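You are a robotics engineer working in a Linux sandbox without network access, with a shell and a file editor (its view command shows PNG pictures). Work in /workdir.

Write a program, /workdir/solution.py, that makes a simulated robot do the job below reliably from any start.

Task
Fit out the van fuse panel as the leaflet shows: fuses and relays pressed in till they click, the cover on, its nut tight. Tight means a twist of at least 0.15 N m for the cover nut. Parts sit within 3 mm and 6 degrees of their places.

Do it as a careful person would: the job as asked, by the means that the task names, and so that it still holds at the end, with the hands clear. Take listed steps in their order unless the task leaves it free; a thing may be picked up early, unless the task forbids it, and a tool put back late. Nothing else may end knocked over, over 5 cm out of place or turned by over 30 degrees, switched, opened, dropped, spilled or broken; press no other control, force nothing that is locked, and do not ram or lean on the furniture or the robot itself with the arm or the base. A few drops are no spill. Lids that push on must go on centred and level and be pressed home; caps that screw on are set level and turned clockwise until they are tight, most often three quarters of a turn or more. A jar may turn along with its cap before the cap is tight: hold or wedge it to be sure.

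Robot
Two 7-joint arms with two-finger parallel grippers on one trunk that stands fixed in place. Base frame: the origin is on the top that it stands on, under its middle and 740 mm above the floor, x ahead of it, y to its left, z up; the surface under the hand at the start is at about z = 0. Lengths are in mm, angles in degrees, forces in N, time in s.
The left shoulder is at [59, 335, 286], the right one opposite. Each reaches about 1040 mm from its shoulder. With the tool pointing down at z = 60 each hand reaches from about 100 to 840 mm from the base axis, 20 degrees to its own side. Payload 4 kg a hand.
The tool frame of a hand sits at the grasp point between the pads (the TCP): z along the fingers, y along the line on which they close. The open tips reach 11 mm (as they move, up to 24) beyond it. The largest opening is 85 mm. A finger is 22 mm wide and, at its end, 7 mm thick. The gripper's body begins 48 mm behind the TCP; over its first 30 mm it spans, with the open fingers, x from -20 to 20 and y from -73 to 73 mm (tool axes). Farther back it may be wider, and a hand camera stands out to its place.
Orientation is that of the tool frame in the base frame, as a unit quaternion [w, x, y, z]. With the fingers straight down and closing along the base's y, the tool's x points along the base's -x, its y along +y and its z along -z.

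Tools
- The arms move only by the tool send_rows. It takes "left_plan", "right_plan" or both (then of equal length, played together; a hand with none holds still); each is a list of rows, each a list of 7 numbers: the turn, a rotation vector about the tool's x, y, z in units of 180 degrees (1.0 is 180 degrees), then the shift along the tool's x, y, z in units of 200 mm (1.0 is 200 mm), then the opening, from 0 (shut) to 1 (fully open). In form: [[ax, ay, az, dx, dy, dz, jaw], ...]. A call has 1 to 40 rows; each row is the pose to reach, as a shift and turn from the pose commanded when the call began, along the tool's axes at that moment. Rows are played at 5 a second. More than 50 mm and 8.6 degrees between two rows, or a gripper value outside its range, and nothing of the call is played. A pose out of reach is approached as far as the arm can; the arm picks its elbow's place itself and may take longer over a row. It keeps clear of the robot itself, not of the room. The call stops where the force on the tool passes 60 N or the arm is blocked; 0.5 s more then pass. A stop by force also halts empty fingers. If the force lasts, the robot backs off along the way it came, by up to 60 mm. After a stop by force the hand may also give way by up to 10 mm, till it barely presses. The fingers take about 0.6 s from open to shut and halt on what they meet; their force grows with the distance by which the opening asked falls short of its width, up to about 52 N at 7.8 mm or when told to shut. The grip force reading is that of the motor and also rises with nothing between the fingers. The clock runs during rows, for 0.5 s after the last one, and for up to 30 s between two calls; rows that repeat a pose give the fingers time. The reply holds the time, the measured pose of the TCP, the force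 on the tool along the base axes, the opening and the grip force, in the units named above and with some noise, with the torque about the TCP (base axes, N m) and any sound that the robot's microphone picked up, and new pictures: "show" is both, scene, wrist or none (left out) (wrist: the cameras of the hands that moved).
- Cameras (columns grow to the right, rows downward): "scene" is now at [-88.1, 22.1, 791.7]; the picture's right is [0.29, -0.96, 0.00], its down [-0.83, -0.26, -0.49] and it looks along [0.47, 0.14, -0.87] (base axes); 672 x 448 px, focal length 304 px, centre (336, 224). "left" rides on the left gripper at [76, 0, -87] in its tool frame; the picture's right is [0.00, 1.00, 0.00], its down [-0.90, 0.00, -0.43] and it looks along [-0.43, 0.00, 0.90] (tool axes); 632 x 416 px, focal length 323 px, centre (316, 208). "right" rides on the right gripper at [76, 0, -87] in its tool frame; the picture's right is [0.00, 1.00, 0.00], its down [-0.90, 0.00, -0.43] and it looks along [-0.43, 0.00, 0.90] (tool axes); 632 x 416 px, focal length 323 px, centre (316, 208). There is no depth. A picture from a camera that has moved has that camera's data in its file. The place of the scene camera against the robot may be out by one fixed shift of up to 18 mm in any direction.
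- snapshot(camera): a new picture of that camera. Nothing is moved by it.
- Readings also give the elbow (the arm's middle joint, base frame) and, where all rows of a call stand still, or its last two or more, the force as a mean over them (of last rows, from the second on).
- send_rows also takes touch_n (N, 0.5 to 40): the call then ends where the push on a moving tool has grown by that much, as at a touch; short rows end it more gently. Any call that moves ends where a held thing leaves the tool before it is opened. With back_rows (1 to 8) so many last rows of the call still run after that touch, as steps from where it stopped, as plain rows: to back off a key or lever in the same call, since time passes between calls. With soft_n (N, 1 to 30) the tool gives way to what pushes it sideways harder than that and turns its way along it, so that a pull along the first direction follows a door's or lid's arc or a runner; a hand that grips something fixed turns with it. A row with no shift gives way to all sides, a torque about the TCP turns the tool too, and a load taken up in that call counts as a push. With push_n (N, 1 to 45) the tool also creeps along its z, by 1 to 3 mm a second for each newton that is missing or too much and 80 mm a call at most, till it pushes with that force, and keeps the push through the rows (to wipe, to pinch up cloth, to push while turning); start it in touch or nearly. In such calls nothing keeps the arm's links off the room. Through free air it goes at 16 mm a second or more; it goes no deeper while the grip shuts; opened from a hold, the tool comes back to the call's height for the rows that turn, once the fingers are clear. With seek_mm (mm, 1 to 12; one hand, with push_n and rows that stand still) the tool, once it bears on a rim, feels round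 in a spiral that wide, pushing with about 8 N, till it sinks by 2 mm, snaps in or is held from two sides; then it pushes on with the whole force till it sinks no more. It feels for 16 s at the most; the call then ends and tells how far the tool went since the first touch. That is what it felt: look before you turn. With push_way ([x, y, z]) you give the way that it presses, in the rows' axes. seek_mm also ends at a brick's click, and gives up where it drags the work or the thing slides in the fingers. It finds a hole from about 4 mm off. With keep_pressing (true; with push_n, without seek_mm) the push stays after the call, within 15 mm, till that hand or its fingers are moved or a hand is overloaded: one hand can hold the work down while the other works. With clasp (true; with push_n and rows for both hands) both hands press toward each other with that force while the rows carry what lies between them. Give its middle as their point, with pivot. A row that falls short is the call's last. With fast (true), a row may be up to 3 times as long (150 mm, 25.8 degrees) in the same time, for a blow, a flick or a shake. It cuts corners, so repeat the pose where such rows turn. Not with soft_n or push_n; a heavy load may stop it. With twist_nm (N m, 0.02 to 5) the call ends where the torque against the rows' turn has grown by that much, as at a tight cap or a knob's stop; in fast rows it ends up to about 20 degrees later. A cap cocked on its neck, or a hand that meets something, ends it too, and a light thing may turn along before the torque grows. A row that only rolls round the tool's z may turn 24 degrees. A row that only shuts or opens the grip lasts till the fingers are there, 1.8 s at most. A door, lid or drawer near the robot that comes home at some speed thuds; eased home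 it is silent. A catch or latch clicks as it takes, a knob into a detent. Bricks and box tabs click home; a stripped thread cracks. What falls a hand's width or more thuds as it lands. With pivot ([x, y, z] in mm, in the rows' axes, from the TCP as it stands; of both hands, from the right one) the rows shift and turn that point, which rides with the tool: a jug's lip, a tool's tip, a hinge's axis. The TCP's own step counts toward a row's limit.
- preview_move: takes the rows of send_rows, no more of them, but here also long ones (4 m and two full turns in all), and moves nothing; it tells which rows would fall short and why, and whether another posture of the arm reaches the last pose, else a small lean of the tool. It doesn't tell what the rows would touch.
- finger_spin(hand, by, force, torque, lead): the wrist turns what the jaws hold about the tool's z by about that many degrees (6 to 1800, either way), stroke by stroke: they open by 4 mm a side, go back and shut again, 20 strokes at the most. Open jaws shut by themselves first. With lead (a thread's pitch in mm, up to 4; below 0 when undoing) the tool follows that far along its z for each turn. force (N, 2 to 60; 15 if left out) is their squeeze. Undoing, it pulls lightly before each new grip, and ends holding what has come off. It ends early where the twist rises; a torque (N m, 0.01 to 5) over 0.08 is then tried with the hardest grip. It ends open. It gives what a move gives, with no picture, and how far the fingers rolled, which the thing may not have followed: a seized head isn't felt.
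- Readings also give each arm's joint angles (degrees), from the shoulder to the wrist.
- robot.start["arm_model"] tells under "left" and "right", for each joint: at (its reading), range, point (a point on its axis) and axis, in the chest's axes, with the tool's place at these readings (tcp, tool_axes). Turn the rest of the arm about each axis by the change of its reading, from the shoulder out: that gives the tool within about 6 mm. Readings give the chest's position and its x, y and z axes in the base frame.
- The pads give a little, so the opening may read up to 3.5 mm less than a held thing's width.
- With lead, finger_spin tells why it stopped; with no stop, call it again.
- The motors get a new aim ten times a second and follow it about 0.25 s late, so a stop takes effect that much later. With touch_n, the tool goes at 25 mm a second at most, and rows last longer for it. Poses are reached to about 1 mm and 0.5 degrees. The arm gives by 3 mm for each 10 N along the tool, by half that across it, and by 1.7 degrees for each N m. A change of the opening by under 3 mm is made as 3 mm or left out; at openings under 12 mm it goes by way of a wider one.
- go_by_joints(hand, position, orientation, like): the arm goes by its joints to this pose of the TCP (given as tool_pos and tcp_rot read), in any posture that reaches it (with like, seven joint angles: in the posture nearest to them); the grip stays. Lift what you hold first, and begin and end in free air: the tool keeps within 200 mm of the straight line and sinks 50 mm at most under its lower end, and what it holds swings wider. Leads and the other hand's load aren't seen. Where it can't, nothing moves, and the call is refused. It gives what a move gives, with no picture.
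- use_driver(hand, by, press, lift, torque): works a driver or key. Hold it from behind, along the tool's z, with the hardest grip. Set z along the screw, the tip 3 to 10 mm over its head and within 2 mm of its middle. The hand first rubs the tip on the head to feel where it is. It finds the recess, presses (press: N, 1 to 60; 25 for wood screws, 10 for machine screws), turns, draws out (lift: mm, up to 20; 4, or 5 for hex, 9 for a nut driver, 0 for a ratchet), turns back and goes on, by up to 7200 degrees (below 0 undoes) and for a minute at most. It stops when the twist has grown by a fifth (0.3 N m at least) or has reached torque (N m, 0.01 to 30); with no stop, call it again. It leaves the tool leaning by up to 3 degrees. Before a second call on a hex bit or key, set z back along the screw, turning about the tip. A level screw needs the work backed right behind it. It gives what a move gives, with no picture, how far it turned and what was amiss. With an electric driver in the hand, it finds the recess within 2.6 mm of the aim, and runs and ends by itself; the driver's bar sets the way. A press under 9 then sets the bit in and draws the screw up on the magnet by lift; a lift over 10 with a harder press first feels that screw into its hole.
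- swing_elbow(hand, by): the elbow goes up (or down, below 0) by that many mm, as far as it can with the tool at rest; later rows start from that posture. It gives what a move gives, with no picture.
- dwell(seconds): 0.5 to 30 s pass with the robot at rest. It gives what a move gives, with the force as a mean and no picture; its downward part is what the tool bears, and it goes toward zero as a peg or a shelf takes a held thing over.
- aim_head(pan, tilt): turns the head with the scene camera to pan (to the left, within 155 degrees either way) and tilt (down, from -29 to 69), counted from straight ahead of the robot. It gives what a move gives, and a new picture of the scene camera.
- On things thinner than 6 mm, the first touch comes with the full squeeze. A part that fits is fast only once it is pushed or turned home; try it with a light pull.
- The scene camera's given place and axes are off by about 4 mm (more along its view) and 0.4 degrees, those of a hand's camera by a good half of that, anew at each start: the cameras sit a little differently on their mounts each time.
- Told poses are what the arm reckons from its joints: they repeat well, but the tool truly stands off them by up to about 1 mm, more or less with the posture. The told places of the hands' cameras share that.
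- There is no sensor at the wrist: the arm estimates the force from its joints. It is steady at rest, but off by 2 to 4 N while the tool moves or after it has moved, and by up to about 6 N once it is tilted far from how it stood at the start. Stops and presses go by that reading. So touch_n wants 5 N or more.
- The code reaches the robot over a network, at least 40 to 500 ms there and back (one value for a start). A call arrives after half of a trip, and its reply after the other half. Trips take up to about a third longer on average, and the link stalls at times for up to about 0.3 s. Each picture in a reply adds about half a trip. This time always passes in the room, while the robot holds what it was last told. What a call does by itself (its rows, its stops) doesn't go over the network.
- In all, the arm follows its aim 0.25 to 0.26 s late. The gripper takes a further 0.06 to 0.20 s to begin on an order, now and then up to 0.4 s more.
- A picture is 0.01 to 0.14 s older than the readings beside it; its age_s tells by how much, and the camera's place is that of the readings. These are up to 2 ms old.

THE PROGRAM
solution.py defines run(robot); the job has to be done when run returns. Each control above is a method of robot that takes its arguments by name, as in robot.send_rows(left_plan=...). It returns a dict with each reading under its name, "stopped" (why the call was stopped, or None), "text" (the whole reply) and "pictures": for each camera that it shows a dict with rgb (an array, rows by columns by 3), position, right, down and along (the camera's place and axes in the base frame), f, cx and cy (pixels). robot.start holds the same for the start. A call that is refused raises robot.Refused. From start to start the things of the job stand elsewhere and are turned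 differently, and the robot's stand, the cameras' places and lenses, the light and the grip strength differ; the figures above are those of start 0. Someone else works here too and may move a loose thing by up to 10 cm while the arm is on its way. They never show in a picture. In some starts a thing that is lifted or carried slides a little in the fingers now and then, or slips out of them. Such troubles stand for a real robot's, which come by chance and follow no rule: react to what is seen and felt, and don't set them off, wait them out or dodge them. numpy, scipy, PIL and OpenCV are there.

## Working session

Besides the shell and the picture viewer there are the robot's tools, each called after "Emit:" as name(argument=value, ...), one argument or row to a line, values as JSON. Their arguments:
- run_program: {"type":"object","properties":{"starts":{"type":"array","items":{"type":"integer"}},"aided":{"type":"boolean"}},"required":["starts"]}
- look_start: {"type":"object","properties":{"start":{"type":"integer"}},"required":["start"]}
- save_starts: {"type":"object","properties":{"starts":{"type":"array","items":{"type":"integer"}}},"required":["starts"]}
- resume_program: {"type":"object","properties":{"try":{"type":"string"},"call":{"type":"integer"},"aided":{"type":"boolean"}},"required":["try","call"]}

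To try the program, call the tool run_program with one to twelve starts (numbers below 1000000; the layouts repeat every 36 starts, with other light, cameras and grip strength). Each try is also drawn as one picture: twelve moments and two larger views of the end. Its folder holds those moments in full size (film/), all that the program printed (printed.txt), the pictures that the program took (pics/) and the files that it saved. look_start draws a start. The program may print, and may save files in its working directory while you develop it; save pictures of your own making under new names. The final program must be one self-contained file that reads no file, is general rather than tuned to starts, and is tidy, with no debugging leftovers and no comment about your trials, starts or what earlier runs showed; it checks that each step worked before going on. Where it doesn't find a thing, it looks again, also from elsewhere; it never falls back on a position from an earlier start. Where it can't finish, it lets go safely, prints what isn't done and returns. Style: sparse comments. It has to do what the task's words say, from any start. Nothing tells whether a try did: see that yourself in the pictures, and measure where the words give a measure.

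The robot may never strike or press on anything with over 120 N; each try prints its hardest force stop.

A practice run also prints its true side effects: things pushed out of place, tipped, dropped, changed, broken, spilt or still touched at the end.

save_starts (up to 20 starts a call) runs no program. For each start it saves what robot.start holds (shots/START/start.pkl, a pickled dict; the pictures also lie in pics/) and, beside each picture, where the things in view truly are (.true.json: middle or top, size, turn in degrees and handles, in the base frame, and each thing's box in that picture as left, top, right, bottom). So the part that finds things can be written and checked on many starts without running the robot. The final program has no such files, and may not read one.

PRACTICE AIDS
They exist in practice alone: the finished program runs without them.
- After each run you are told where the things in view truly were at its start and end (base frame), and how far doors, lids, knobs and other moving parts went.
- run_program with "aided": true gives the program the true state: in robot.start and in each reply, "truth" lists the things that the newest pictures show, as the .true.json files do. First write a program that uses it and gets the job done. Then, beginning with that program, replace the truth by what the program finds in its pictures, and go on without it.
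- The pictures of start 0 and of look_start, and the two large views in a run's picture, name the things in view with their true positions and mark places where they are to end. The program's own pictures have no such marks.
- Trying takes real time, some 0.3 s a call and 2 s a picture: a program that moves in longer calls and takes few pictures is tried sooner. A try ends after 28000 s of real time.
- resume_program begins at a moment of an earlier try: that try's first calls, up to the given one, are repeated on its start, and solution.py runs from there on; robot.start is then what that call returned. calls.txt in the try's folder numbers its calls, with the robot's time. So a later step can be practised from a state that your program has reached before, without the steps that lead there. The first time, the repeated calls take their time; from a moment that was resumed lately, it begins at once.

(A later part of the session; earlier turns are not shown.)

```bash
cd /workdir/dev; cat src/80_job.py
```

```text
# The leaflet's steps: what goes where along the panel.
STEPS = [("yellow fuse", -72), ("green fuse", -48), ("yellow fuse", -24), ("orange fuse", 24), ("red fuse", 48),
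         ("blue fuse", 72), ("relay", -112), ("relay", 112), ("cover", 0), ("nut", 0)]
# Height when seated, how far above that it stops if it misses its hole, the play that frees it from the fingers,
# and the forces with which the fingers can push it.
Fit = collections.namedtuple("Fit", "height rim play forces")
FITS = {FUSE: Fit(POCKET_FLOOR + 10.65, 12.7, 4.3, (33, 33)), RELAY: Fit(POCKET_FLOOR + 12.5, 11, 6, (33, 38, 38)),
        COVER: Fit(LEDGE, 18, 14, ()), NUT: Fit(STUD_TOP - 3, 10, 9, ())}
NUT_WIDTH, NUT_TWIST, NUT_LEAD = 24.4, 0.3, 1.0


def seats(model, x):
    """The places of a part in the panel's frame that count as the same."""
    return [flat(x, 0, yaw, FITS[model].height) * Pose(R=turn(X, flip))
            for yaw in range(0, 360, 30 if model is NUT else 180) for flip in ((0, 180) if model is NUT else (0,))]


def grasps(thing):
    """Tool poses that take a resting thing, each with a cost and the width between the pads."""
    model, pose = thing.model, thing.pose
    heights = pose(model.corners)[:, 2]
    axes = {COVER: [Y], NUT: [turn(Z, yaw) @ X for yaw in range(0, 180, 30)] + [Z]}.get(model, [X, Y, Z])
    shifts = {COVER: (20, 40), NUT: (6,)}.get(model, (5, 10, 14))
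    for axis in axes:
        closing, extent = pose.R @ axis, model.corners @ axis
        if abs(closing[2]) > 0.6:
            continue
        middle = pose(model.body.middle + axis * (extent.max() + extent.min()) / 2)
        level = unit(np.cross(closing, Z))
        down = np.cross(closing, level)
        lows = sorted({max(heights.min() + 1, heights.max() - depth) for depth in (18, 10)})
        length = np.ptp(pose(model.body.corners()) @ level)
        for tilt, shift, low in itertools.product(range(-45, 46, 15), (0, *shifts, *np.negative(shifts)), lows):
            a = np.radians(tilt)
            way = np.cos(a) * down + np.sin(a) * level
            tip = middle + (shift + 11 * np.sign(a) * (np.cos(a) - np.cos(2 * a))) * level
            tip += down * (low + 11 * abs(np.sin(a)) + 7 * abs(closing[2]) - middle[2]) / down[2]
            cost = 0.7 * abs(tilt) + 45 * abs(shift) / shifts[-1] + 4 * (low - lows[0]) + 60 * abs(closing[2])
            if abs(shift) < length / 2 + 4:
                for side in (closing, -closing):
                    yield cost, frame(tip, way, side).back(tip_reach(np.ptp(extent))), np.ptp(extent)


def head_grips(model, tilt):
    """Grips from the head's side, by which a fuse or relay can be set in."""
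    overlap = 9 if model is FUSE else 11
    for side, a in itertools.product((X, -X, Y, -Y), np.radians(sorted({tilt, -tilt}))):
        level = np.cross(side, Z)
        tip = (model.body.half[2] - overlap + 5 * abs(np.sin(a))) * Z + 8 * np.sin(a) * level
        yield frame(tip, np.sin(a) * level - np.cos(a) * Z, side).back(tip_reach(2 * abs(model.body.half @ side))).inv


def hands_apart(model, given, taken):
    """Whether a second hand can take this grip while the first holds the thing by that."""
    first, second = Room(hand_blocks(Pose(), span(model, given))), given * taken.inv
    skin = second(hand_skin(round(span(model, taken) + 12)))
    balls = placed(WRIST_BALLS, second)
    return first.gap(np.vstack([skin, skin - 25 * second.R[:, 2]]), 10).min() > 1.5 \
        and (first.gap(balls[:, :3]) - balls[:, 3]).min() > 8


class Fitter(Mover):
    """Does the job. `slot` is the place along the panel that is being fitted, `hint` where its part was last known."""

    def __init__(self, robot):
        super().__init__(robot)
        self.slot, self.hint = None, None

    def seatings(self, arm, thing, grip):
        """The strokes that put the thing, held by this grip, into its seat; each has the seat for its index."""
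        model, room = thing.model, self.room(thing)
        opening, lift = span(model, grip) + FITS[model].play, (100 if model is COVER else 80) * Z
        ends = [(seat, self.panel.pose * seat * grip.inv) for seat in seats(model, self.slot)]
        ends = [(seat, end, hand_gap(room, end, opening, lift)) for seat, end in ends if end.R[2, 2] < -0.66]
        ends = [(seat, end, 10 * max(0, 2 - gap) + 100 * (end.R[2, 2] > -0.8)) for seat, end, gap in ends if gap > -1]
        found = self.strokes(arm, [(end.shifted(lift), end) for _, end, _ in ends], opening, placed(model.balls, grip), thing)
        return sorted((s._replace(cost=s.cost + ends[s.index][2], index=ends[s.index][0]) for s in found), key=lambda s: s.cost)

    def taker_grips(self, taker, thing):
        """The most upright grips by which this hand could set the thing in, each with its cost."""
        for tilt in (0, 15, 30) if thing.model in (FUSE, RELAY) else ():
            grips = [(strokes[0].cost + tilt, grip) for grip in head_grips(thing.model, tilt)
                     if (strokes := self.seatings(taker, thing, grip))]
            if grips:
                return grips
        return []

    def plan_pick(self, thing):
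        """The best stroke for picking the thing up, with the opening for its index."""
        room, best = self.room(thing), None
        ready = {arm: self.taker_grips(self.other(arm), thing) for arm in self.arms}
        candidates = list(grasps(thing))
        for least, most in ((0, 25), (25, 50), (50, 999)):
            if best and best.cost < least + 130:
                break
            clear = []
            for cost, end, width in candidates:
                for play in (14, 6) if least <= cost < most else ():
                    gap = hand_gap(room, end, min(width + play, FULL_OPEN), -80 * end.R[:, 2])
                    if gap > 1.5:
                        clear.append((cost + 4 * (14 - play) + 4 * max(0, 2.4 - gap), end, width + play))
                        break
            for arm in self.arms:
                found = self.strokes(arm, [(end.back(80), end) for _, end, _ in clear], max(arm.width, 44), None, thing)
                cheapest = {stroke.index: stroke for stroke in reversed(found)}.values()
                for stroke in sorted(cheapest, key=lambda s: s.cost + clear[s.index][0]):
                    cost, grip = stroke.cost + clear[stroke.index][0], stroke.end.inv * thing.pose
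                    if best and cost >= best.cost:
                        break
                    ways = [0.4 * max(0, way.cost - 50) + 80 * (way.end.R[2, 2] > -0.8) for way in self.seatings(arm, thing, grip)]
                    cost += min(ways or [20 + 0.4 * extra for extra, taken in ready[arm] if hands_apart(thing.model, grip, taken)],
                                default=280)
                    if not best or cost < best.cost:
                        best = stroke._replace(cost=cost, index=clear[stroke.index][2])
        return best

    def pick(self, name):
        hover = None
        for _ in range(10):
            self.find(name, self.hint)
            plans = [(self.plan_pick(thing), thing) for thing in self.named(name)[:2]]
            plan, thing = min(plans, key=lambda p: p[0].cost + 300 * max(0, 0.4 - p[1].sharp * p[1].fit) if p[0] else 1e9)
            self.hint = thing.pose.p
            there = plan and hover and hover.arm is plan.arm and np.abs(plan.q_start - plan.arm.q).max() < 45 \
                and np.less(hover.start.apart(plan.start), (35, 32)).all()
            if there and (thing.sure or thing.studied):
                return self.grasp(plan, thing)
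            if plan and not there:
                self.goto(plan)
                self.notice(self.look(plan.arm))
                hover = plan
            elif thing.studied:
                break
            else:
                self.study(name, thing.pose.p)
                hover = None
        raise Failed(f"there is no way to take the {name}")

    def grasp(self, plan, thing):
        arm, grip = plan.arm, plan.end.inv * thing.pose
        width, thing.studied = span(thing.model, grip), False
        self.move(arm, plan.start, plan.end.back(45), jaw=plan.index, step=12, hold=0)
        self.move(arm, plan.end, step=5, touch_n=10)
        if arm.pose.apart(plan.end)[0] < 3:
            self.move(arm, jaw=width - 3 if thing.model is COVER else 0, hold=3)
            arm.held, arm.grip = thing, arm.pose.inv * thing.pose
            arm.grip.p[1] = grip.p[1]
            if arm.holds():
                self.move(arm, arm.aim.shifted(10 * Z), plan.start, step=10)
                return
            arm.held = None
            self.move(arm, jaw=plan.index, hold=3)
        self.move(arm, plan.start, step=12)
        raise Failed(f"the {thing.name} wasn't where the fingers went")

    def plan_meeting(self, giver, grips):
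        """The giver's stroke to where the other hand can take the thing by one of these grips."""
        taker, thing = self.other(giver), giver.held
        side = np.sign(giver.chain.points[0, 1])
        upright = frame((0, 0, 0), Z, np.cross(Z, giver.grip.R[2] + 0.01 * X)).R.T
        for z in (150, 260, 380):
            turns = [turn(Z, yaw - 90 * side) @ turn(Y, lean) @ upright for yaw, lean in grid((-60, -30, 0, 30, 60), (30, 55, 85))]
            places = [Pose((x, y, z), R) for x, y in grid((240, 340, 440), (-110, 0, 110)) for R in turns]
            gives = self.strokes(giver, [(end.back(60), end) for end in (place * giver.grip.inv for place in places)],
                                 giver.width + 14, giver.load())
            gives = list({stroke.index: stroke for stroke in reversed(gives)}.values())[::-1][:45]
            best = None
            for extra, grip in grips:
                ends = [places[give.index] * grip.inv for give in gives]
                for take in self.strokes(taker, [(end.back(60), end) for end in ends], span(thing.model, grip) + 12):
                    cost = extra + take.cost + gives[take.index].cost
                    if (not best or cost < best[0]) and self.arms_apart(gives[take.index], take):
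                        best = cost, gives[take.index]
            if best:
                return best[1]
        raise Failed("the hands can't meet")

    @staticmethod
    def arms_apart(one, other):
        a, b = (s.arm.balls([s.q_start, s.q_end]).transpose(1, 0, 2) for s in (one, other))
        return min(ball_gap(p[:ARM_END].reshape(-1, 4), q.reshape(-1, 4)) for p, q in ((a, b), (b, a))) > 25

    def hand_over(self, giver, grips):
        taker, thing = self.other(giver), giver.held
        give = self.plan_meeting(giver, grips)
        self.goto(give._replace(start=give.end, q_start=give.q_end))
        self.gauge(giver)
        grips = [(extra, grip) for extra, grip in grips if hands_apart(thing.model, giver.grip, grip)]
        opening = max([span(thing.model, grip) + 12 for _, grip in grips], default=0)
        takes = self.strokes(taker, [(end.back(60), end) for end in (thing.pose * grip.inv for _, grip in grips)], opening)
        takes.sort(key=lambda take: take.cost + grips[take.index][0])
        take = next((take for take in takes if self.arms_apart(give, take)), None)
        if not take:
            raise Failed(f"the {thing.name} lies awry in the hand")
        grip = grips[take.index][1]
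        width = span(thing.model, grip)
        self.travel(take)
        self.move(taker, take.end.back(25), jaw=width + 12, step=10, hold=3)
        self.move(taker, take.end, step=5, touch_n=10)
        if taker.pose.apart(take.end)[0] < 3 and giver.holds():
            self.move(taker, jaw=0, hold=3)
            if abs(taker.width - width) < 3:
                giver.held, taker.held, taker.grip = None, thing, grip
                self.move(giver, jaw=giver.width + 14, hold=3)
                self.move(giver, give.start, step=12)
                return
            self.move(taker, jaw=width + 12, hold=3)
        self.move(taker, take.start, step=12)
        raise Failed(f"the {taker.name} hand didn't get the {thing.name}")

    def insert(self, stroke, troubles):
        arm, thing = stroke.arm, stroke.arm.held
        fit = FITS[thing.model]
        self.goto(stroke)
        seat = self.panel_in(self.gauge(arm)) * stroke.index
        home, opening = seat * arm.grip.inv, arm.width + fit.play
        if hand_gap(self.room(), home, opening, 60 * Z) < -1.5 or home.apart(stroke.end)[1] > 20:
            raise Failed(f"the {thing.name} lies awry in the hand")
        self.move(arm, home.shifted(stroke.start.p - stroke.end.p), home.shifted((fit.rim + 13) * Z), step=12)
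        self.keep(arm)
        if not self.enter(arm, home, fit, 4 + 1.5 * troubles):
            self.move(arm, arm.pose.shifted(25 * Z), stroke.start, step=8)
            raise Failed(f"the {thing.name} didn't go home")
        self.move(arm, jaw=opening, hold=3)
        arm.held, thing.pose = None, seat
        self.move(arm, arm.aim.shifted(25 * Z), step=10)
        thing.fitted = not fit.forces or self.snapped or self.press(arm, thing)
        self.move(arm, stroke.start, step=12)
        if not thing.fitted:
            raise Failed(f"the {thing.name} doesn't click")

    def enter(self, arm, home, fit, seek):
        """Lower the held thing into its seat, feeling for the way in if need be; tells whether it has found it."""
        self.snapped = False
        self.move(arm, home, step=2, touch_n=7)
        mouth = home.p[2] + np.clip(arm.pose.p[2] - home.p[2] - 2.2, fit.rim - 3.5, fit.rim - 1.2)
        for options in ({"hold": 7}, {"hold": 4, "seek_mm": seek}):
            if arm.pose.p[2] > mouth and not self.snapped:
                self.push(arm, 21 if fit.forces else 7, **options)
        inside = arm.pose.p[2] < mouth
        if inside and not fit.forces and arm.pose.p[2] > home.p[2] + 2.5:
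            rocked = [arm.aim.nudged(np.r_[0, 0, 0, 0, 0, np.radians(a)]) for a in (0, 0.7, 1.4, 0.7, 0, -0.7, -1.4, -0.7, 0)]
            self.push(arm, 8, *rocked, hold=3)
        self.drive(arm, fit.forces if inside else ())
        return self.snapped or inside if fit.forces else arm.pose.p[2] < home.p[2] + 2.5

    def drive(self, arm, forces, more=0):
        """Press with one force after the other till it clicks, giving way and stirring to free a jam; then ease off."""
        shift = np.zeros(3)
        for k, newtons in enumerate(forces):
            if not self.snapped:
                step = 0.25 * arm.force * (1, 1, 0) * (k > 0)
                ring = [arm.aim.shifted(step + 2 * turn(Z, a) @ X) for a in range(0, 361, 30) if k]
                self.push(arm, newtons, *ring, arm.aim.shifted(step), hold=4 if k else 8)
                shift += step
        if more and not self.snapped:
            self.move(arm, arm.aim.shifted(-GIVE * more * Z), step=1, hold=3)
        if arm.force[2] > 6:
            self.push(arm, 3, arm.aim.shifted(-shift), hold=6)

    def feel(self, arm, point):
        """Come down on the point with the shut fingers until they touch; gives the tool's height for the point itself."""
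        R = arm.aim.R
        end = Pose(point - R @ (-11 * np.clip(5 * R[2, 0], -1, 1), 0, tip_reach(0)), R)
        self.move(arm, end.shifted(16 * Z), jaw=0, step=10, hold=4)
        self.move(arm, end.shifted(-3 * Z), step=2, touch_n=8)
        return end.p[2]

    def press(self, arm, thing):
        """Press a fuse or relay home by its head; tells whether it is."""
        for more in (0, 9):
            home = self.feel(arm, thing.pose(thing.model.body.half * Z))
            if arm.pose.p[2] < home - 2:
                return False
            self.drive(arm, (45, 45), more)
            height = arm.pose.p[2] - home
            self.move(arm, arm.pose.shifted(15 * Z), step=8)
            if self.snapped:
                return True
        return abs(height) < 1

    def put_down(self, arm):
        """Lay the held thing on a free spot, if possible one that the hands reach well."""
        thing, grip, room = arm.held, arm.grip, self.room()
        model, opening = thing.model, min(arm.width + 14, FULL_OPEN)
        flips = [np.eye(3), turn(Z, 180)] + [turn(X, 180)] * (model is NUT)
        R = min((model.rests[0][0] @ flip @ grip.R.T for flip in flips), key=lambda R: R[2, 2])
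        R = turn(np.cross(R[:, 2], -Z) + 1e-9, max(0, np.degrees(np.arccos(np.clip(-R[2, 2], -1, 1))) - 45)) @ R
        lowest = (np.vstack([grip(model.corners), hand_skin(round(arm.width))]) @ R[2]).min()
        reach = cdist(self.cells, [a.foot[0].p * (1, 1, 0) for a in self.free])
        costs = (np.maximum(340 - reach, 0) + np.maximum(reach - 600, 0)).sum(1) + 0.1 * norm(self.cells - thing.pose.p)
        costs += 4 * np.maximum(85 - room.gap(self.cells + 8 * Z), 0) + 4 * np.maximum(90 - self.inset(self.cells), 0)
        costs += 100 * np.maximum(0.6 - self.seen, 0) + 300 * (norm(self.cells - self.hint) < 60)
        for _ in range(25):
            spot = self.cells[costs.argmin()]
            costs[norm(self.cells - spot) < 50] = np.inf
            ends = []
            for yaw in range(0, 360, 30 if model is not COVER else 15):
                turned = turn(Z, yaw) @ R
                end = Pose(spot - (turned @ grip.p) * (1, 1, 0) + (1.5 - lowest) * Z, turned)
                balls = placed(model.balls, end * grip)
                if (room.gap(balls[:, :3]) - balls[:, 3]).min() > 4 and self.inset(balls).min() > 45 \
                        and hand_gap(room, end, opening + 10, -80 * turned[:, 2]) > 2.5:
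                    ends.append(end)
            found = self.strokes(arm, [(end.back(80), end) for end in ends], opening, arm.load())
            if found:
                break
        else:
            raise Failed(f"there is no room to put the {thing.name} down")
        stroke = found[0]
        self.goto(stroke)
        self.notice(self.look(arm))
        balls = placed(model.balls, stroke.end * grip)
        if (self.room().gap(balls[:, :3]) - balls[:, 3]).min() < 0 or hand_gap(self.room(), stroke.end, opening, 0 * Z) < 1:
            raise Failed("the spot isn't free")
        self.move(arm, stroke.end.back(25), step=12, hold=0)
        self.move(arm, stroke.end, step=3, touch_n=8)
        self.move(arm, jaw=opening, hold=3)
        arm.held, thing.sharp, self.hint = None, 0.3, thing.pose.p
        self.move(arm, stroke.start, step=12)

    def lose(self, arm):
        """Forget a thing that has left the hand; it has to be looked for."""
        self.hint = arm.held.pose.p * (1, 1, 0)
        self.things.remove(arm.held)
        arm.held, self.seen[:], self.refuted = None, 0, []
        self.move(arm, jaw=60, hold=3)
        self.notice(self.look(arm))
        self.notice(self.look())

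    def fit(self, name, slot):
        self.slot, self.hint, self.misses, troubles = slot, self.panel.pose.p, [], 0
        for _ in range(40):
            arm = next((arm for arm in self.arms if arm.held), None)
            try:
                if arm and not arm.holds():
                    self.call("dwell", seconds=1.5)
                if arm is None:
                    self.pick(name)
                elif arm.width < arm.jaw + 1.5:
                    self.lose(arm)
                elif troubles > (0 if name == "cover" else 2) or not arm.holds():
                    self.put_down(arm)
                elif strokes := self.seatings(arm, arm.held, arm.grip):
                    return self.insert(strokes[0], troubles)
                elif grips := [(extra, grip) for extra, grip in self.taker_grips(self.other(arm), arm.held)
                               if hands_apart(arm.held.model, arm.grip, grip)]:
                    self.hand_over(arm, grips)
                else:
                    self.put_down(arm)
                troubles = 0
            except Failed as trouble:
                print(f"{trouble}; trying again")
                troubles += 1
                self.misses.append(self.attempt)
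        raise Stuck(f"the {name} couldn't be fitted")

    def plan_turning(self, nut):
        """The best stroke down to the nut, with the angle by which the hand can roll from there for its index."""
        ends = [Pose(nut.pose.p + (tip_reach(NUT_WIDTH) - 3) * Z, turn(Z, yaw) @ DOWN) for yaw in range(0, 360, 30)]
        room, options = self.room(nut), []
        for arm in self.arms:
            found = self.strokes(arm, [(end.back(70), end) for end in ends], 40, None, nut)
            Q, R, good, sweeps = np.array([s.q_end for s in found]), np.array([s.end.R for s in found]), True, 0
            for angle in range(15, 166, 15) if found else ():
                Q, reached = arm.chain.settle(Q, ends[0].p, R @ turn(Z, angle), 3)
                good &= reached & (arm.chain.slack(Q) > 8) & (room.clearance(arm.balls(Q)[:, :WRIST_END]) > 8)
                sweeps += 15 * good
            options += [s._replace(cost=s.cost - sweeps[k], index=int(sweeps[k]) - 15) for k, s in enumerate(found)]
        options = [stroke for stroke in options if stroke.index >= 30]
        if not options:
            raise Failed("no hand can turn the nut")
        return min(options, key=lambda s: s.cost)

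    def tighten(self, nut):
        stroke = self.plan_turning(nut)
        arm, sweep = stroke.arm, stroke.index
        self.goto(stroke, [(*stroke.end((0, 0, -120)), 125)])
        stud = self.panel_in(self.look(arm))(STUD_TOP * Z)
        end = Pose((*stud[:2], stroke.end.p[2]), stroke.end.R)
        self.move(arm, end.back(25), jaw=38, step=12, hold=2)
        self.move(arm, end, step=4, touch_n=10)
        try:
            for turned in range(0, 3600, sweep):
                if arm.width < 30:
                    self.move(arm, jaw=38, hold=2)
                self.move(arm, end.back(-min(NUT_LEAD * turned / 360, 5)), jaw=38)
                stop = self.call("finger_spin", hand=arm.name, by=sweep, force=20, torque=NUT_TWIST, lead=NUT_LEAD)["stopped"]
                arm.aim = arm.pose
                if arm.width < NUT_WIDTH - 5:
                    self.things.remove(nut)
                    self.seen[:], self.refuted = 0, []
                    raise Failed("the nut has come off")
                if stop:
                    break
            self.move(arm, jaw=40, hold=3)
            self.move(arm, arm.aim.shifted(25 * Z), step=12)
            if "twist" not in (stop or "") or self.feel(arm, stud) + 2 < arm.pose.p[2]:
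                raise Failed("the nut isn't tight on the cover")
        finally:
            self.move(arm, arm.pose.shifted(60 * Z), step=12)

    def secure(self):
        for _ in range(4):
            if not any(thing.name == "nut" and thing.fitted for thing in self.things):
                self.fit("nut", 0)
            try:
                return self.tighten(next(thing for thing in self.things if thing.name == "nut" and thing.fitted))
            except Failed as trouble:
                print(f"{trouble}; trying again")
                self.misses.append(self.attempt)
        raise Stuck("the nut couldn't be tightened")

    def retire(self):
        """Let go of whatever is held and take the hands clear."""
        for arm in self.arms:
            for _ in range(4):
                try:
                    if arm.held:
                        self.put_down(arm)
                    self.park(arm, np.array([(*self.panel.pose.p, 200)]))
                    break
                except Failed as trouble:
                    print(trouble)
                    self.misses.append(self.attempt)


def run(robot):
    fitter = Fitter(robot)
    left = [f"{name} at {slot} mm" if slot else name for name, slot in STEPS] + ["tightening the nut"]
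    try:
        fitter.survey()
        for step in STEPS:
            fitter.fit(*step)
            left.pop(0)
        fitter.secure()
        left.pop(0)
    except (Failed, Stuck) as trouble:
        print(trouble)
    if fitter.named("panel"):
        fitter.retire()
    print("Not done: " + ", ".join(left) if left else "The panel is fitted out.")
```

```bash
cd /workdir/dev; cat src/30_models.py src/40_room.py
```

```text
class Model:
    """A kind of thing: the boxes that it fills, its look, and the ways in which it can rest (which axis is up)."""

    def __init__(self, boxes, coat, outline=None, rests=(Z,), turns=range(0, 180, 10)):
        self.boxes, self.body, self.coat, self.outline = boxes, boxes[0], coat, outline
        self.corners = np.vstack([box.corners() for box in boxes])
        low, high = self.corners.min(0), self.corners.max(0)
        half = (high - low) / 2
        count = int(np.ceil(half[0] / half[1]))
        self.balls = np.array([(*((low + high) / 2 + x * X), norm(half / (count, 1, 1)))
                               for x in half[0] * (np.arange(1, 2 * count) / count - 1)])
        self.rests = [[turn(Z, yaw) @ frame((0, 0, 0), up, np.roll(up, -1)).R.T for yaw in turns] for up in rests]


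def plug_model(thick, wide, tall, bevel, pin_rows, pin_span, pin_length, pin_paint, marks=()):
    """A fuse or relay, from its body's middle: z runs from the pins to the head, x across the pins' flat side."""
    half = np.array([thick, wide, tall]) / 2
    body = Box(-half, half)
    pins = [Box((x - 0.4, s * pin_span[0], -half[2] - pin_length), (x + 0.4, s * pin_span[1], -half[2]))
            for x in pin_rows for s in (-1, 1)]
    spots = list(body.spots("own", 5.5)) + [spot for pin in pins for spot in pin.spots(pin_paint, 4, (X, -X))]
    rounded = Box(bevel - half, half - bevel)
    edges = list(rounded.edges()) + [e for pin in pins for e in pin.edges() if norm(e[1] - e[0]) > 2 and e[0][2] < -half[2]]
    edges += [edge for x in marks for edge in rectangle(x - 0.8, x + 0.8, -10, 10, half[2] + 0.1)]
    reach = pin_rows[-1] + 0.4, pin_span[1], -half[2]
    boxes = [body, Box((-reach[0], -reach[1], reach[2] - pin_length), reach)]
    return Model(boxes, Coat(spots, body, 1.6), Outline(edges, [rounded] + pins, 1.5), (X, Y, -Z, Z), range(0, 360, 15))


# The panel's frame: on the table under the stud, x away from the terminals, y away from the label.
BOARD_TOP, LEDGE, POCKET_FLOOR, BLOCK_TOP, STUD_TOP = 12.0, 26.0, 30.0, 34.0, 78.0
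FUSE_SLOTS, RELAY_SLOTS = (-72, -48, -24, 24, 48, 72), (-112, 112)


def panel_model():
    board, skirt = Box((-190, -70, 0), (170, 60, BOARD_TOP)), Box((-141.8, -29.7, BOARD_TOP), (141.8, 29.7, LEDGE))
    block = Box((-136.4, -24.5, LEDGE), (136.4, 24.5, BLOCK_TOP))
    stud, terminals = Box((-3, -3, BLOCK_TOP), (3, 3, STUD_TOP)), Box((-178, -25, BOARD_TOP), (-142, 25, 32))
    edges = rectangle(-136.4, 136.4, -24.5, 24.5, BLOCK_TOP) + list(skirt.edges())
    edges += rectangle(-189.8, 169.8, -69.8, 59.8, BOARD_TOP - 0.6) + rectangle(-135.2, 135.2, -62.2, -33.9, BOARD_TOP)
    for x in FUSE_SLOTS:
        edges += rectangle(x - 5.1, x + 5.1, -15, 15, BLOCK_TOP)
    for x in RELAY_SLOTS:
        edges += rectangle(x - 14.65, x + 14.65, -14.65, 14.65, BLOCK_TOP)
        for slit in (x - 8, x + 8):
            edges += rectangle(slit - 1.3, slit + 1.3, -11.2, 11.2, POCKET_FLOOR)
    rims = [Box((-136.4, s * 15, LEDGE), (136.4, s * 24.5, BLOCK_TOP)) for s in (-1, 1)]
    solids = [Box((-136.4, -24.5, LEDGE), (136.4, 24.5, POCKET_FLOOR)), skirt, stud, terminals] + rims
    faces = [("dark", -136, 136, -24, 24, BLOCK_TOP), ("light", -135, 135, -62, -34, BOARD_TOP),
             ("tan", -142, 142, 30, 60, BOARD_TOP), ("tan", 142, 170, -70, 60, BOARD_TOP),
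             ("tan", -190, -142, -70, -25, BOARD_TOP), ("tan", -190, -142, 25, 60, BOARD_TOP)]
    spots = [spot for paint, x0, x1, y0, y1, z in faces for spot in Box((x0, y0, 0), (x1, y1, z)).spots(paint, 20, (Z,))]
    coat = Coat(spots, Box((-138, -26, 0), (138, 26, BLOCK_TOP)), 5)
    return Model([board, skirt, block, stud, terminals], coat, Outline(edges, solids, 3), turns=range(0, 360, 10))


def slab_model(length, width, height, paint, side_paint, edges=None):
    box = Box((-length / 2, -width / 2, 0), (length / 2, width / 2, height))
    verge = [Box((-length / 2, s * (width / 2 + 3), 0), (length / 2, s * (width / 2 + 18), 0)) for s in (-1, 1)]
    verge += [Box((s * (length / 2 + 3), -width / 2, 0), (s * (length / 2 + 18), width / 2, 0)) for s in (-1, 1)]
    spots = [*box.spots(paint, 17, (Z,)), *box.spots(side_paint, 17, (X, Y, -X, -Y))]
    spots += [spot for strip in verge for spot in strip.spots("not " + paint, 24, (Z,))]
    return Model([box], Coat(spots, box, 5), Outline(edges or list(box.edges()), [box], 4))


def nut_model():
    """A knurled disc with a collar under it."""
    spots, edges = [], []
    for s, face, bore in ((1, 7, 3), (-1, -3, 3.7)):
        edges += [(a, b, s * Z, side) for a, b, _, side in circle(12.15, face - 0.3 * s)]
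        edges += [(a, b, s * Z, s * Z) for a, b, _, _ in circle(bore, 7 * s, 10)]
        spots += [(a, s * Z, 25, "own") for a, *_ in circle(10, face, 12) + circle(5.6, 7 * s, 6)]
        spots += [(a, unit(a * (1, 1, 0)), 24, "own") for a, *_ in circle(12.2, 2 + 2.5 * s, 16)]
        spots += [(7 * s * Z, s * Z, 60, "not yellow")]
    edges += [(a, b, -Z, -Z) for a, b, _, _ in circle(7.3, -6.5, 20)]
    slices = [Box((-a, -b, -3), (a, b, 7)) for a, b in ((12.2, 3), (10.6, 7), (7, 10.6), (3, 12.2))]
    model = Model(slices + [Box((-6, -6, -7), (6, 6, 0))], Coat(spots, None, 1.4), Outline(edges, [], 1.5), (Z, X, -Z),
                  range(0, 360, 30))
    model.body = Box((-12.2, -12.2, -7), (12.2, 12.2, 7))
    return model


def leaflet_model():
    """A sheet that leans back on a prop; x runs along its foot, and it faces -y."""
    half, foot, ridge, top = 210, 96, 38, 265
    up = np.array([0, foot + ridge, top])
    normal = unit(np.cross(X, up))

    def patches(xs, shares, area, paint):
        return [(x * X - foot * Y + share * up, normal, area, paint) for x, share in grid(xs, shares)]

    xs, shares = np.linspace(-190, 190, 10), np.linspace(0.06, 0.94, 7)
    spots = patches(xs, shares, 1800, "paper") + patches((-228, 228), shares, 3000, "not paper")
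    spots += patches(xs, [1.06], 3000, "not paper") + [((x, -foot - 16, 0), Z, 3000, "not paper") for x in xs]
    steps = [Box((-half, -foot + (foot + ridge) * h, top * h), (half, foot - (foot - ridge) * h, top * (h + 0.1)))
             for h in np.arange(10) / 10]
    return Model(steps, Coat(spots, None, 10), turns=range(0, 360, 10))


PANEL, NUT, LEAFLET = panel_model(), nut_model(), leaflet_model()
FUSE = plug_model(8.9, 29.1, 21.3, 0.45, (0,), (4.45, 12.5), 12.7, "grey")
RELAY = plug_model(28, 28, 25, 0.2, (-8, 8), (3.9, 10.3), 11, "yellow", (-8, 8))
COVER = slab_model(280, 56, 36, "clear", "clear",
                   rectangle(-140, 140, -28, 28, 36) + [(a, b, Z, Z) for a, b, _, _ in circle(3.6, 36, 16)] * 3)
FUSE_HOLDER, RELAY_HOLDER = (slab_model(length, 50, 16, "light", "grey") for length in (250, 110))
SPARE_FUSE, LABEL = Box((-5, -15, 16), (5, 15, 38)), Box((-135, -62, BOARD_TOP - 1), (135, -34, BOARD_TOP))
FUSE_HOLDER.boxes.append(SPARE_FUSE)

# The hand, in its tool frame.
DOWN = np.diag([-1.0, 1, -1])
MOUNT = Pose((75.65, 0, -86.9), np.column_stack([Y, turn(Y, -25.45) @ -X, turn(Y, -25.45) @ Z]))
FULL_OPEN = 85.2
GIVE = 0.3  # mm per N along the tool


def tip_reach(opening):
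    return -32.6 + np.sqrt(57.15 ** 2 - (opening / 2 - 5.8) ** 2)


def hand_boxes(opening):
    half, tip = opening / 2, tip_reach(opening)
    boxes = []
    for s in (-1, 1):
        boxes += [Box((-11, s * half, tip - 37.5), (11, s * (half + 7.5), tip)),
                  Box((-11, s * half, tip - 37.5), (11, s * (half + 13.5), tip - 5.5)),
                  Box((-19.5, s * half, tip - 54), (19.5, s * (half + 19), tip - 37)),
                  Box((-14, s * half, tip - 56), (14, s * (half + 33), tip - 41)),
                  Box((-19.5, s * half / 3, tip - 72), (19.5, s * min(half + 45, 75), tip - 54))]
    return boxes + [Box((-20, -64 - half / 4, -92), (20, 64 + half / 4, -48)), Box((-57, -19, -132), (-30, 19, -80)),
                    Box((-39, -39, -150), (39, 39, -86))]


WRIST_BALLS = np.array([(0, 0, -110, 44), (0, 0, -150, 43), (0, 0, -195, 42), (0, 0, -240, 42), (-42, 0, -105, 33),
                        (80, 0, -97, 23), (52, 0, -113, 14), (52, -30, -157, 22), (52, 0, -157, 22), (52, 30, -157, 22)], float)


def hand_balls(opening):
    half, tip = opening / 2, tip_reach(opening)
    balls = [(0, 0, -72, 38)]
    for s in (-1, 1):
        balls += [(0, s * (half + 5), tip - 8, 13), (0, s * (half + 7), tip - 26, 15), (0, s * (half + 16), tip - 49, 22),
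                  (0, s * (44 + half / 4), -68, 26)]
    return np.vstack([WRIST_BALLS, balls])


@functools.cache
def hand_skin(opening):
    return np.vstack([box.skin(5 if box.middle[2] > -20 else 9) for box in hand_boxes(opening)])


# Joint, share of the way to the next joint, and radius of the balls that fill an arm.
ARM_BALLS = [(0, 0.2, 50), (0, 0.6, 52), (1, 0, 64), (1, 0.3, 54), (1, 0.6, 48), (2, 0, 48), (2, 0.35, 48),
             (2, 0.7, 54), (3, 0, 63), (3, 0.3, 52), (3, 0.55, 44), (3, 0.8, 42), (4, 0, 42), (4, 0.5, 46), (5, 0, 52)]
ARM_END = len(ARM_BALLS)
WRIST_END = ARM_END + len(WRIST_BALLS)
BUMP = 40  # the radius reckoned for an unseen thing that an arm has met


class Failed(Exception):
    """A step didn't work out; it may be tried again."""


class Stuck(Exception):
    """The job can't go on."""


class Thing:
    """`sharp` is the pixels per mm of the picture that its pose comes from, `fit` how well it matched there.

    It is `sure` if the latest picture showed it well, and `studied` if it was measured from several sides.
    """

    def __init__(self, name, model, pose, sharp=0.0, fit=0.0):
        self.name, self.model, self.pose, self.sharp, self.fit = name, model, pose, sharp, fit
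        self.sure = self.studied = self.fitted = False

    def blocks(self):
        return [(self.pose * Pose(box.middle), box.half, 0) for box in self.model.boxes]

    def screen(self, grow):
        return self.pose, self.model.boxes, grow


def rod(a, b, radius):
    a, b = np.array(a, float), np.array(b, float)
    return frame((a + b) / 2, b - a, Y), np.array([0, 0, norm(b - a) / 2]), radius


TRUNK = [rod((0, 0, 0), (0, 0, 35), 48), rod((-3, 0, 100), (-160, 0, 755), 24), rod((-150, 0, 790), (-105, 0, 795), 70),
         (Pose((-33, 0, 88)), np.array([105, 28, 13]), 1)]


def hand_blocks(pose, opening):
    return [(pose * Pose(box.middle), box.half, 0) for box in hand_boxes(opening)] \
        + [(pose * Pose(ball[:3]), np.zeros(3), ball[3]) for ball in WRIST_BALLS]


class Room:
    """Rounded boxes that the arms must keep off, and the table; `back` is a frame on its back edge, y pointing out."""

    def __init__(self, blocks, back=None, feet=None):
        self.back, self.feet = back, feet
        self.p, self.R = np.array([b[0].p for b in blocks]), np.array([b[0].R for b in blocks])
        self.half, self.round = np.array([b[1] for b in blocks], float), np.array([b[2] for b in blocks], float)
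        self.extent = np.einsum("bij,bj->bi", np.abs(self.R), self.half) + self.round[:, None]

    def gap(self, points, horizon=100):
        """Distance from each point to the nearest box, up to the horizon."""
        spots = points.reshape(-1, 3)
        gap = np.full(len(spots), float(horizon))
        x, y, z = np.ascontiguousarray(spots.T)
        for p, R, half, radius, extent in zip(self.p, self.R, self.half, self.round, self.extent + horizon):
            near = np.flatnonzero((z < p[2] + extent[2]) & (np.abs(x - p[0]) < extent[0]) & (np.abs(y - p[1]) < extent[1]))
            if len(near):
                out = np.abs((spots[near] - p) @ R) - half
                gap[near] = np.minimum(gap[near], norm(np.maximum(out, 0)) + np.minimum(out.max(1), 0) - radius)
        return gap.reshape(points.shape[:-1])

    def clearance(self, balls):
        """For each posture's balls, their distance from the boxes, the table and the arm's own lower links."""
        moving = balls[:, 3:]
        gap = (np.minimum(self.gap(moving[..., :3]), moving[..., 2]) - moving[..., 3]).min(1)
        return np.minimum(gap, ball_gap(balls[:, ARM_END - 1:], balls[:, :6]))

    def leeway(self, balls):
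        """How far each ball keeps from the strip along the back edge, into which plants or the like may hang."""
        if self.back is None:
            return np.full(balls.shape[:-1], -1.0)
        reach = norm(balls[..., None, :2] - self.feet).min(-1)
        strip = np.clip(np.minimum(1.3 * reach - 50, balls[..., 2]), 25, 175)
        return -self.back.inv(balls[..., :3])[..., 1] - balls[..., 3] - strip


def ball_gap(a, b):
    """Least distance between two sets of balls (x, y, z, radius), for each set along the leading axes."""
    square = (a[..., :3] ** 2).sum(-1)[..., None] + (b[..., :3] ** 2).sum(-1)[..., None, :] \
        - 2 * a[..., :3] @ np.swapaxes(b[..., :3], -1, -2)
    return (np.sqrt(np.maximum(square, 0)) - a[..., None, 3] - b[..., None, :, 3]).min((-1, -2))


class Arm:
    """`aim` is the pose commanded, `trail` the waypoints so far; `grip` is the `held` thing's pose in the tool's frame.

    Each of the `bumps` holds, for each ball, a place that it had better keep away from.
    """

    def __init__(self, start, name):
        self.name, self.chain, self.lens = name, Chain(start, name), Lens()
        points = self.chain.points
        self.ball_links = [k for k, _, _ in ARM_BALLS]
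        self.ball_homes = np.array([(*(points[k] + s * (points[k + 1] - points[k])), r) for k, s, r in ARM_BALLS])
        self.foot = rod(points[0] * (1, 1, 0), points[0], 53)
        self.held, self.grip, self.trail, self.bumps = None, None, [], np.zeros((0, WRIST_END, 3))
        self.read(start)
        self.aim, self.jaw = self.pose, min(self.width, FULL_OPEN)

    def read(self, reply):
        w, *v = reply[self.name + "_tcp_rot"]
        self.pose = Pose(reply[self.name + "_tool_pos"], Rotation.from_quat([*v, w]).as_matrix())
        self.q, self.width = np.array(reply[self.name + "_joint angles"], float), reply[self.name + "_width"]
        self.force = np.array(reply[self.name + "_wrist_force"], float)
        if self.held:
            self.held.pose = self.pose * self.grip

    def balls(self, Q, opening=None, load=None):
        """The arm's balls, from the shoulder out, then the hand's and those of what it carries."""
        R, t = self.chain.links(np.atleast_2d(Q))
        hand = hand_balls(self.width if opening is None else opening)
        if load is not None:
            hand = np.vstack([hand, load])
        homes = np.vstack([self.ball_homes[:, :3], self.chain.home(hand[:, :3])])
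        links = self.ball_links + [6] * len(hand)
        centres = np.einsum("nkij,kj->nki", R[:, links], homes) + t[:, links]
        radii = np.broadcast_to(np.r_[self.ball_homes[:, 3], hand[:, 3]][:, None], (*centres.shape[:2], 1))
        return np.concatenate([centres, radii], 2)

    def holds(self):
        width = span(self.held.model, self.grip)
        return max(self.jaw + 1.5, width - 5) < self.width < width + 3

    def load(self):
        return None if self.held is None else placed(self.held.model.balls, self.grip)


def span(model, grip):
    return np.ptp(grip(model.corners)[:, 1])


def placed(balls, pose):
    return np.column_stack([pose(balls[:, :3]), balls[:, 3]])


def find_path(arm, goal, gaps, rng, tries=300):
    """Joint waypoints to the goal along which none of the gaps(Q) is below zero, or below what it is at the ends."""
    chain, start, trail = arm.chain, arm.q, arm.trail[-8:]
    ends = np.array([start, goal])
    end_gaps = gaps(ends)

    def free(a, b):
        Q = np.linspace(a, b, int(np.abs(a - b)[:4].sum() / 2 + np.abs(a - b)[4:].sum() / 6) + 2)
        eased = end_gaps - 1 + 0.5 * np.abs(Q[:, None] - ends).max(2, keepdims=True)
        return Q, (gaps(Q) >= np.minimum(0, eased.min(1))).all(1)

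    def grow(tree, parents, target):
        nearest = int(norm((np.array(tree) - target) * (1, 1, 1, 1, 0.5, 0.5, 0.2)).argmin())
        Q, good = free(tree[nearest], target)
        count = len(Q) if good.all() else int(good.argmin()) - 2
        if count < 3 and not good.all():
            return None
        tree.append(Q[count - 1])
        parents.append(nearest)
        return good.all()

    def branch(tree, parents):
        index, nodes = len(tree) - 1, []
        while index is not None:
            nodes.append(tree[index])
            index = parents[index]
        return nodes

    if free(start, goal)[1].all():
        return [start, goal]
    sides, path = [([start], [None]), ([goal], [None])], None
    for k in range(tries):
        one, other = sides[k % 2], sides[1 - k % 2]
        target = start + rng.random() * (goal - start) + rng.normal(size=7) * (12 + 70 * k / tries)
        target = np.clip(target, chain.limits[:, 0] + 5, chain.limits[:, 1] - 5)
        if trail and k > 20 and one is sides[0]:
            target = trail.pop()
        if grow(*one, target) is not None and grow(*other, one[0][-1]):
            path = branch(*sides[0])[::-1] + branch(*sides[1])[1:]
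            break
    for _ in range(40 if path else 0):
        (i, s), (j, t) = [divmod(v, 1) for v in np.sort(rng.random(2)) * (len(path) - 1)]
        i, j = int(i), int(j)
        a, b = path[i] + s * (path[i + 1] - path[i]), path[j] + t * (path[j + 1] - path[j])
        if j > i and free(a, b)[1].all():
            path = path[:i + 1] + [a, b] + path[j + 1:]
    kept = [0]
    while path and kept[-1] < len(path) - 1:
        i = kept[-1]
        kept.append(next((j for j in range(len(path) - 1, i + 1, -1) if free(path[i], path[j])[1].all()), i + 1))
    return path and [path[i] for i in kept]
```

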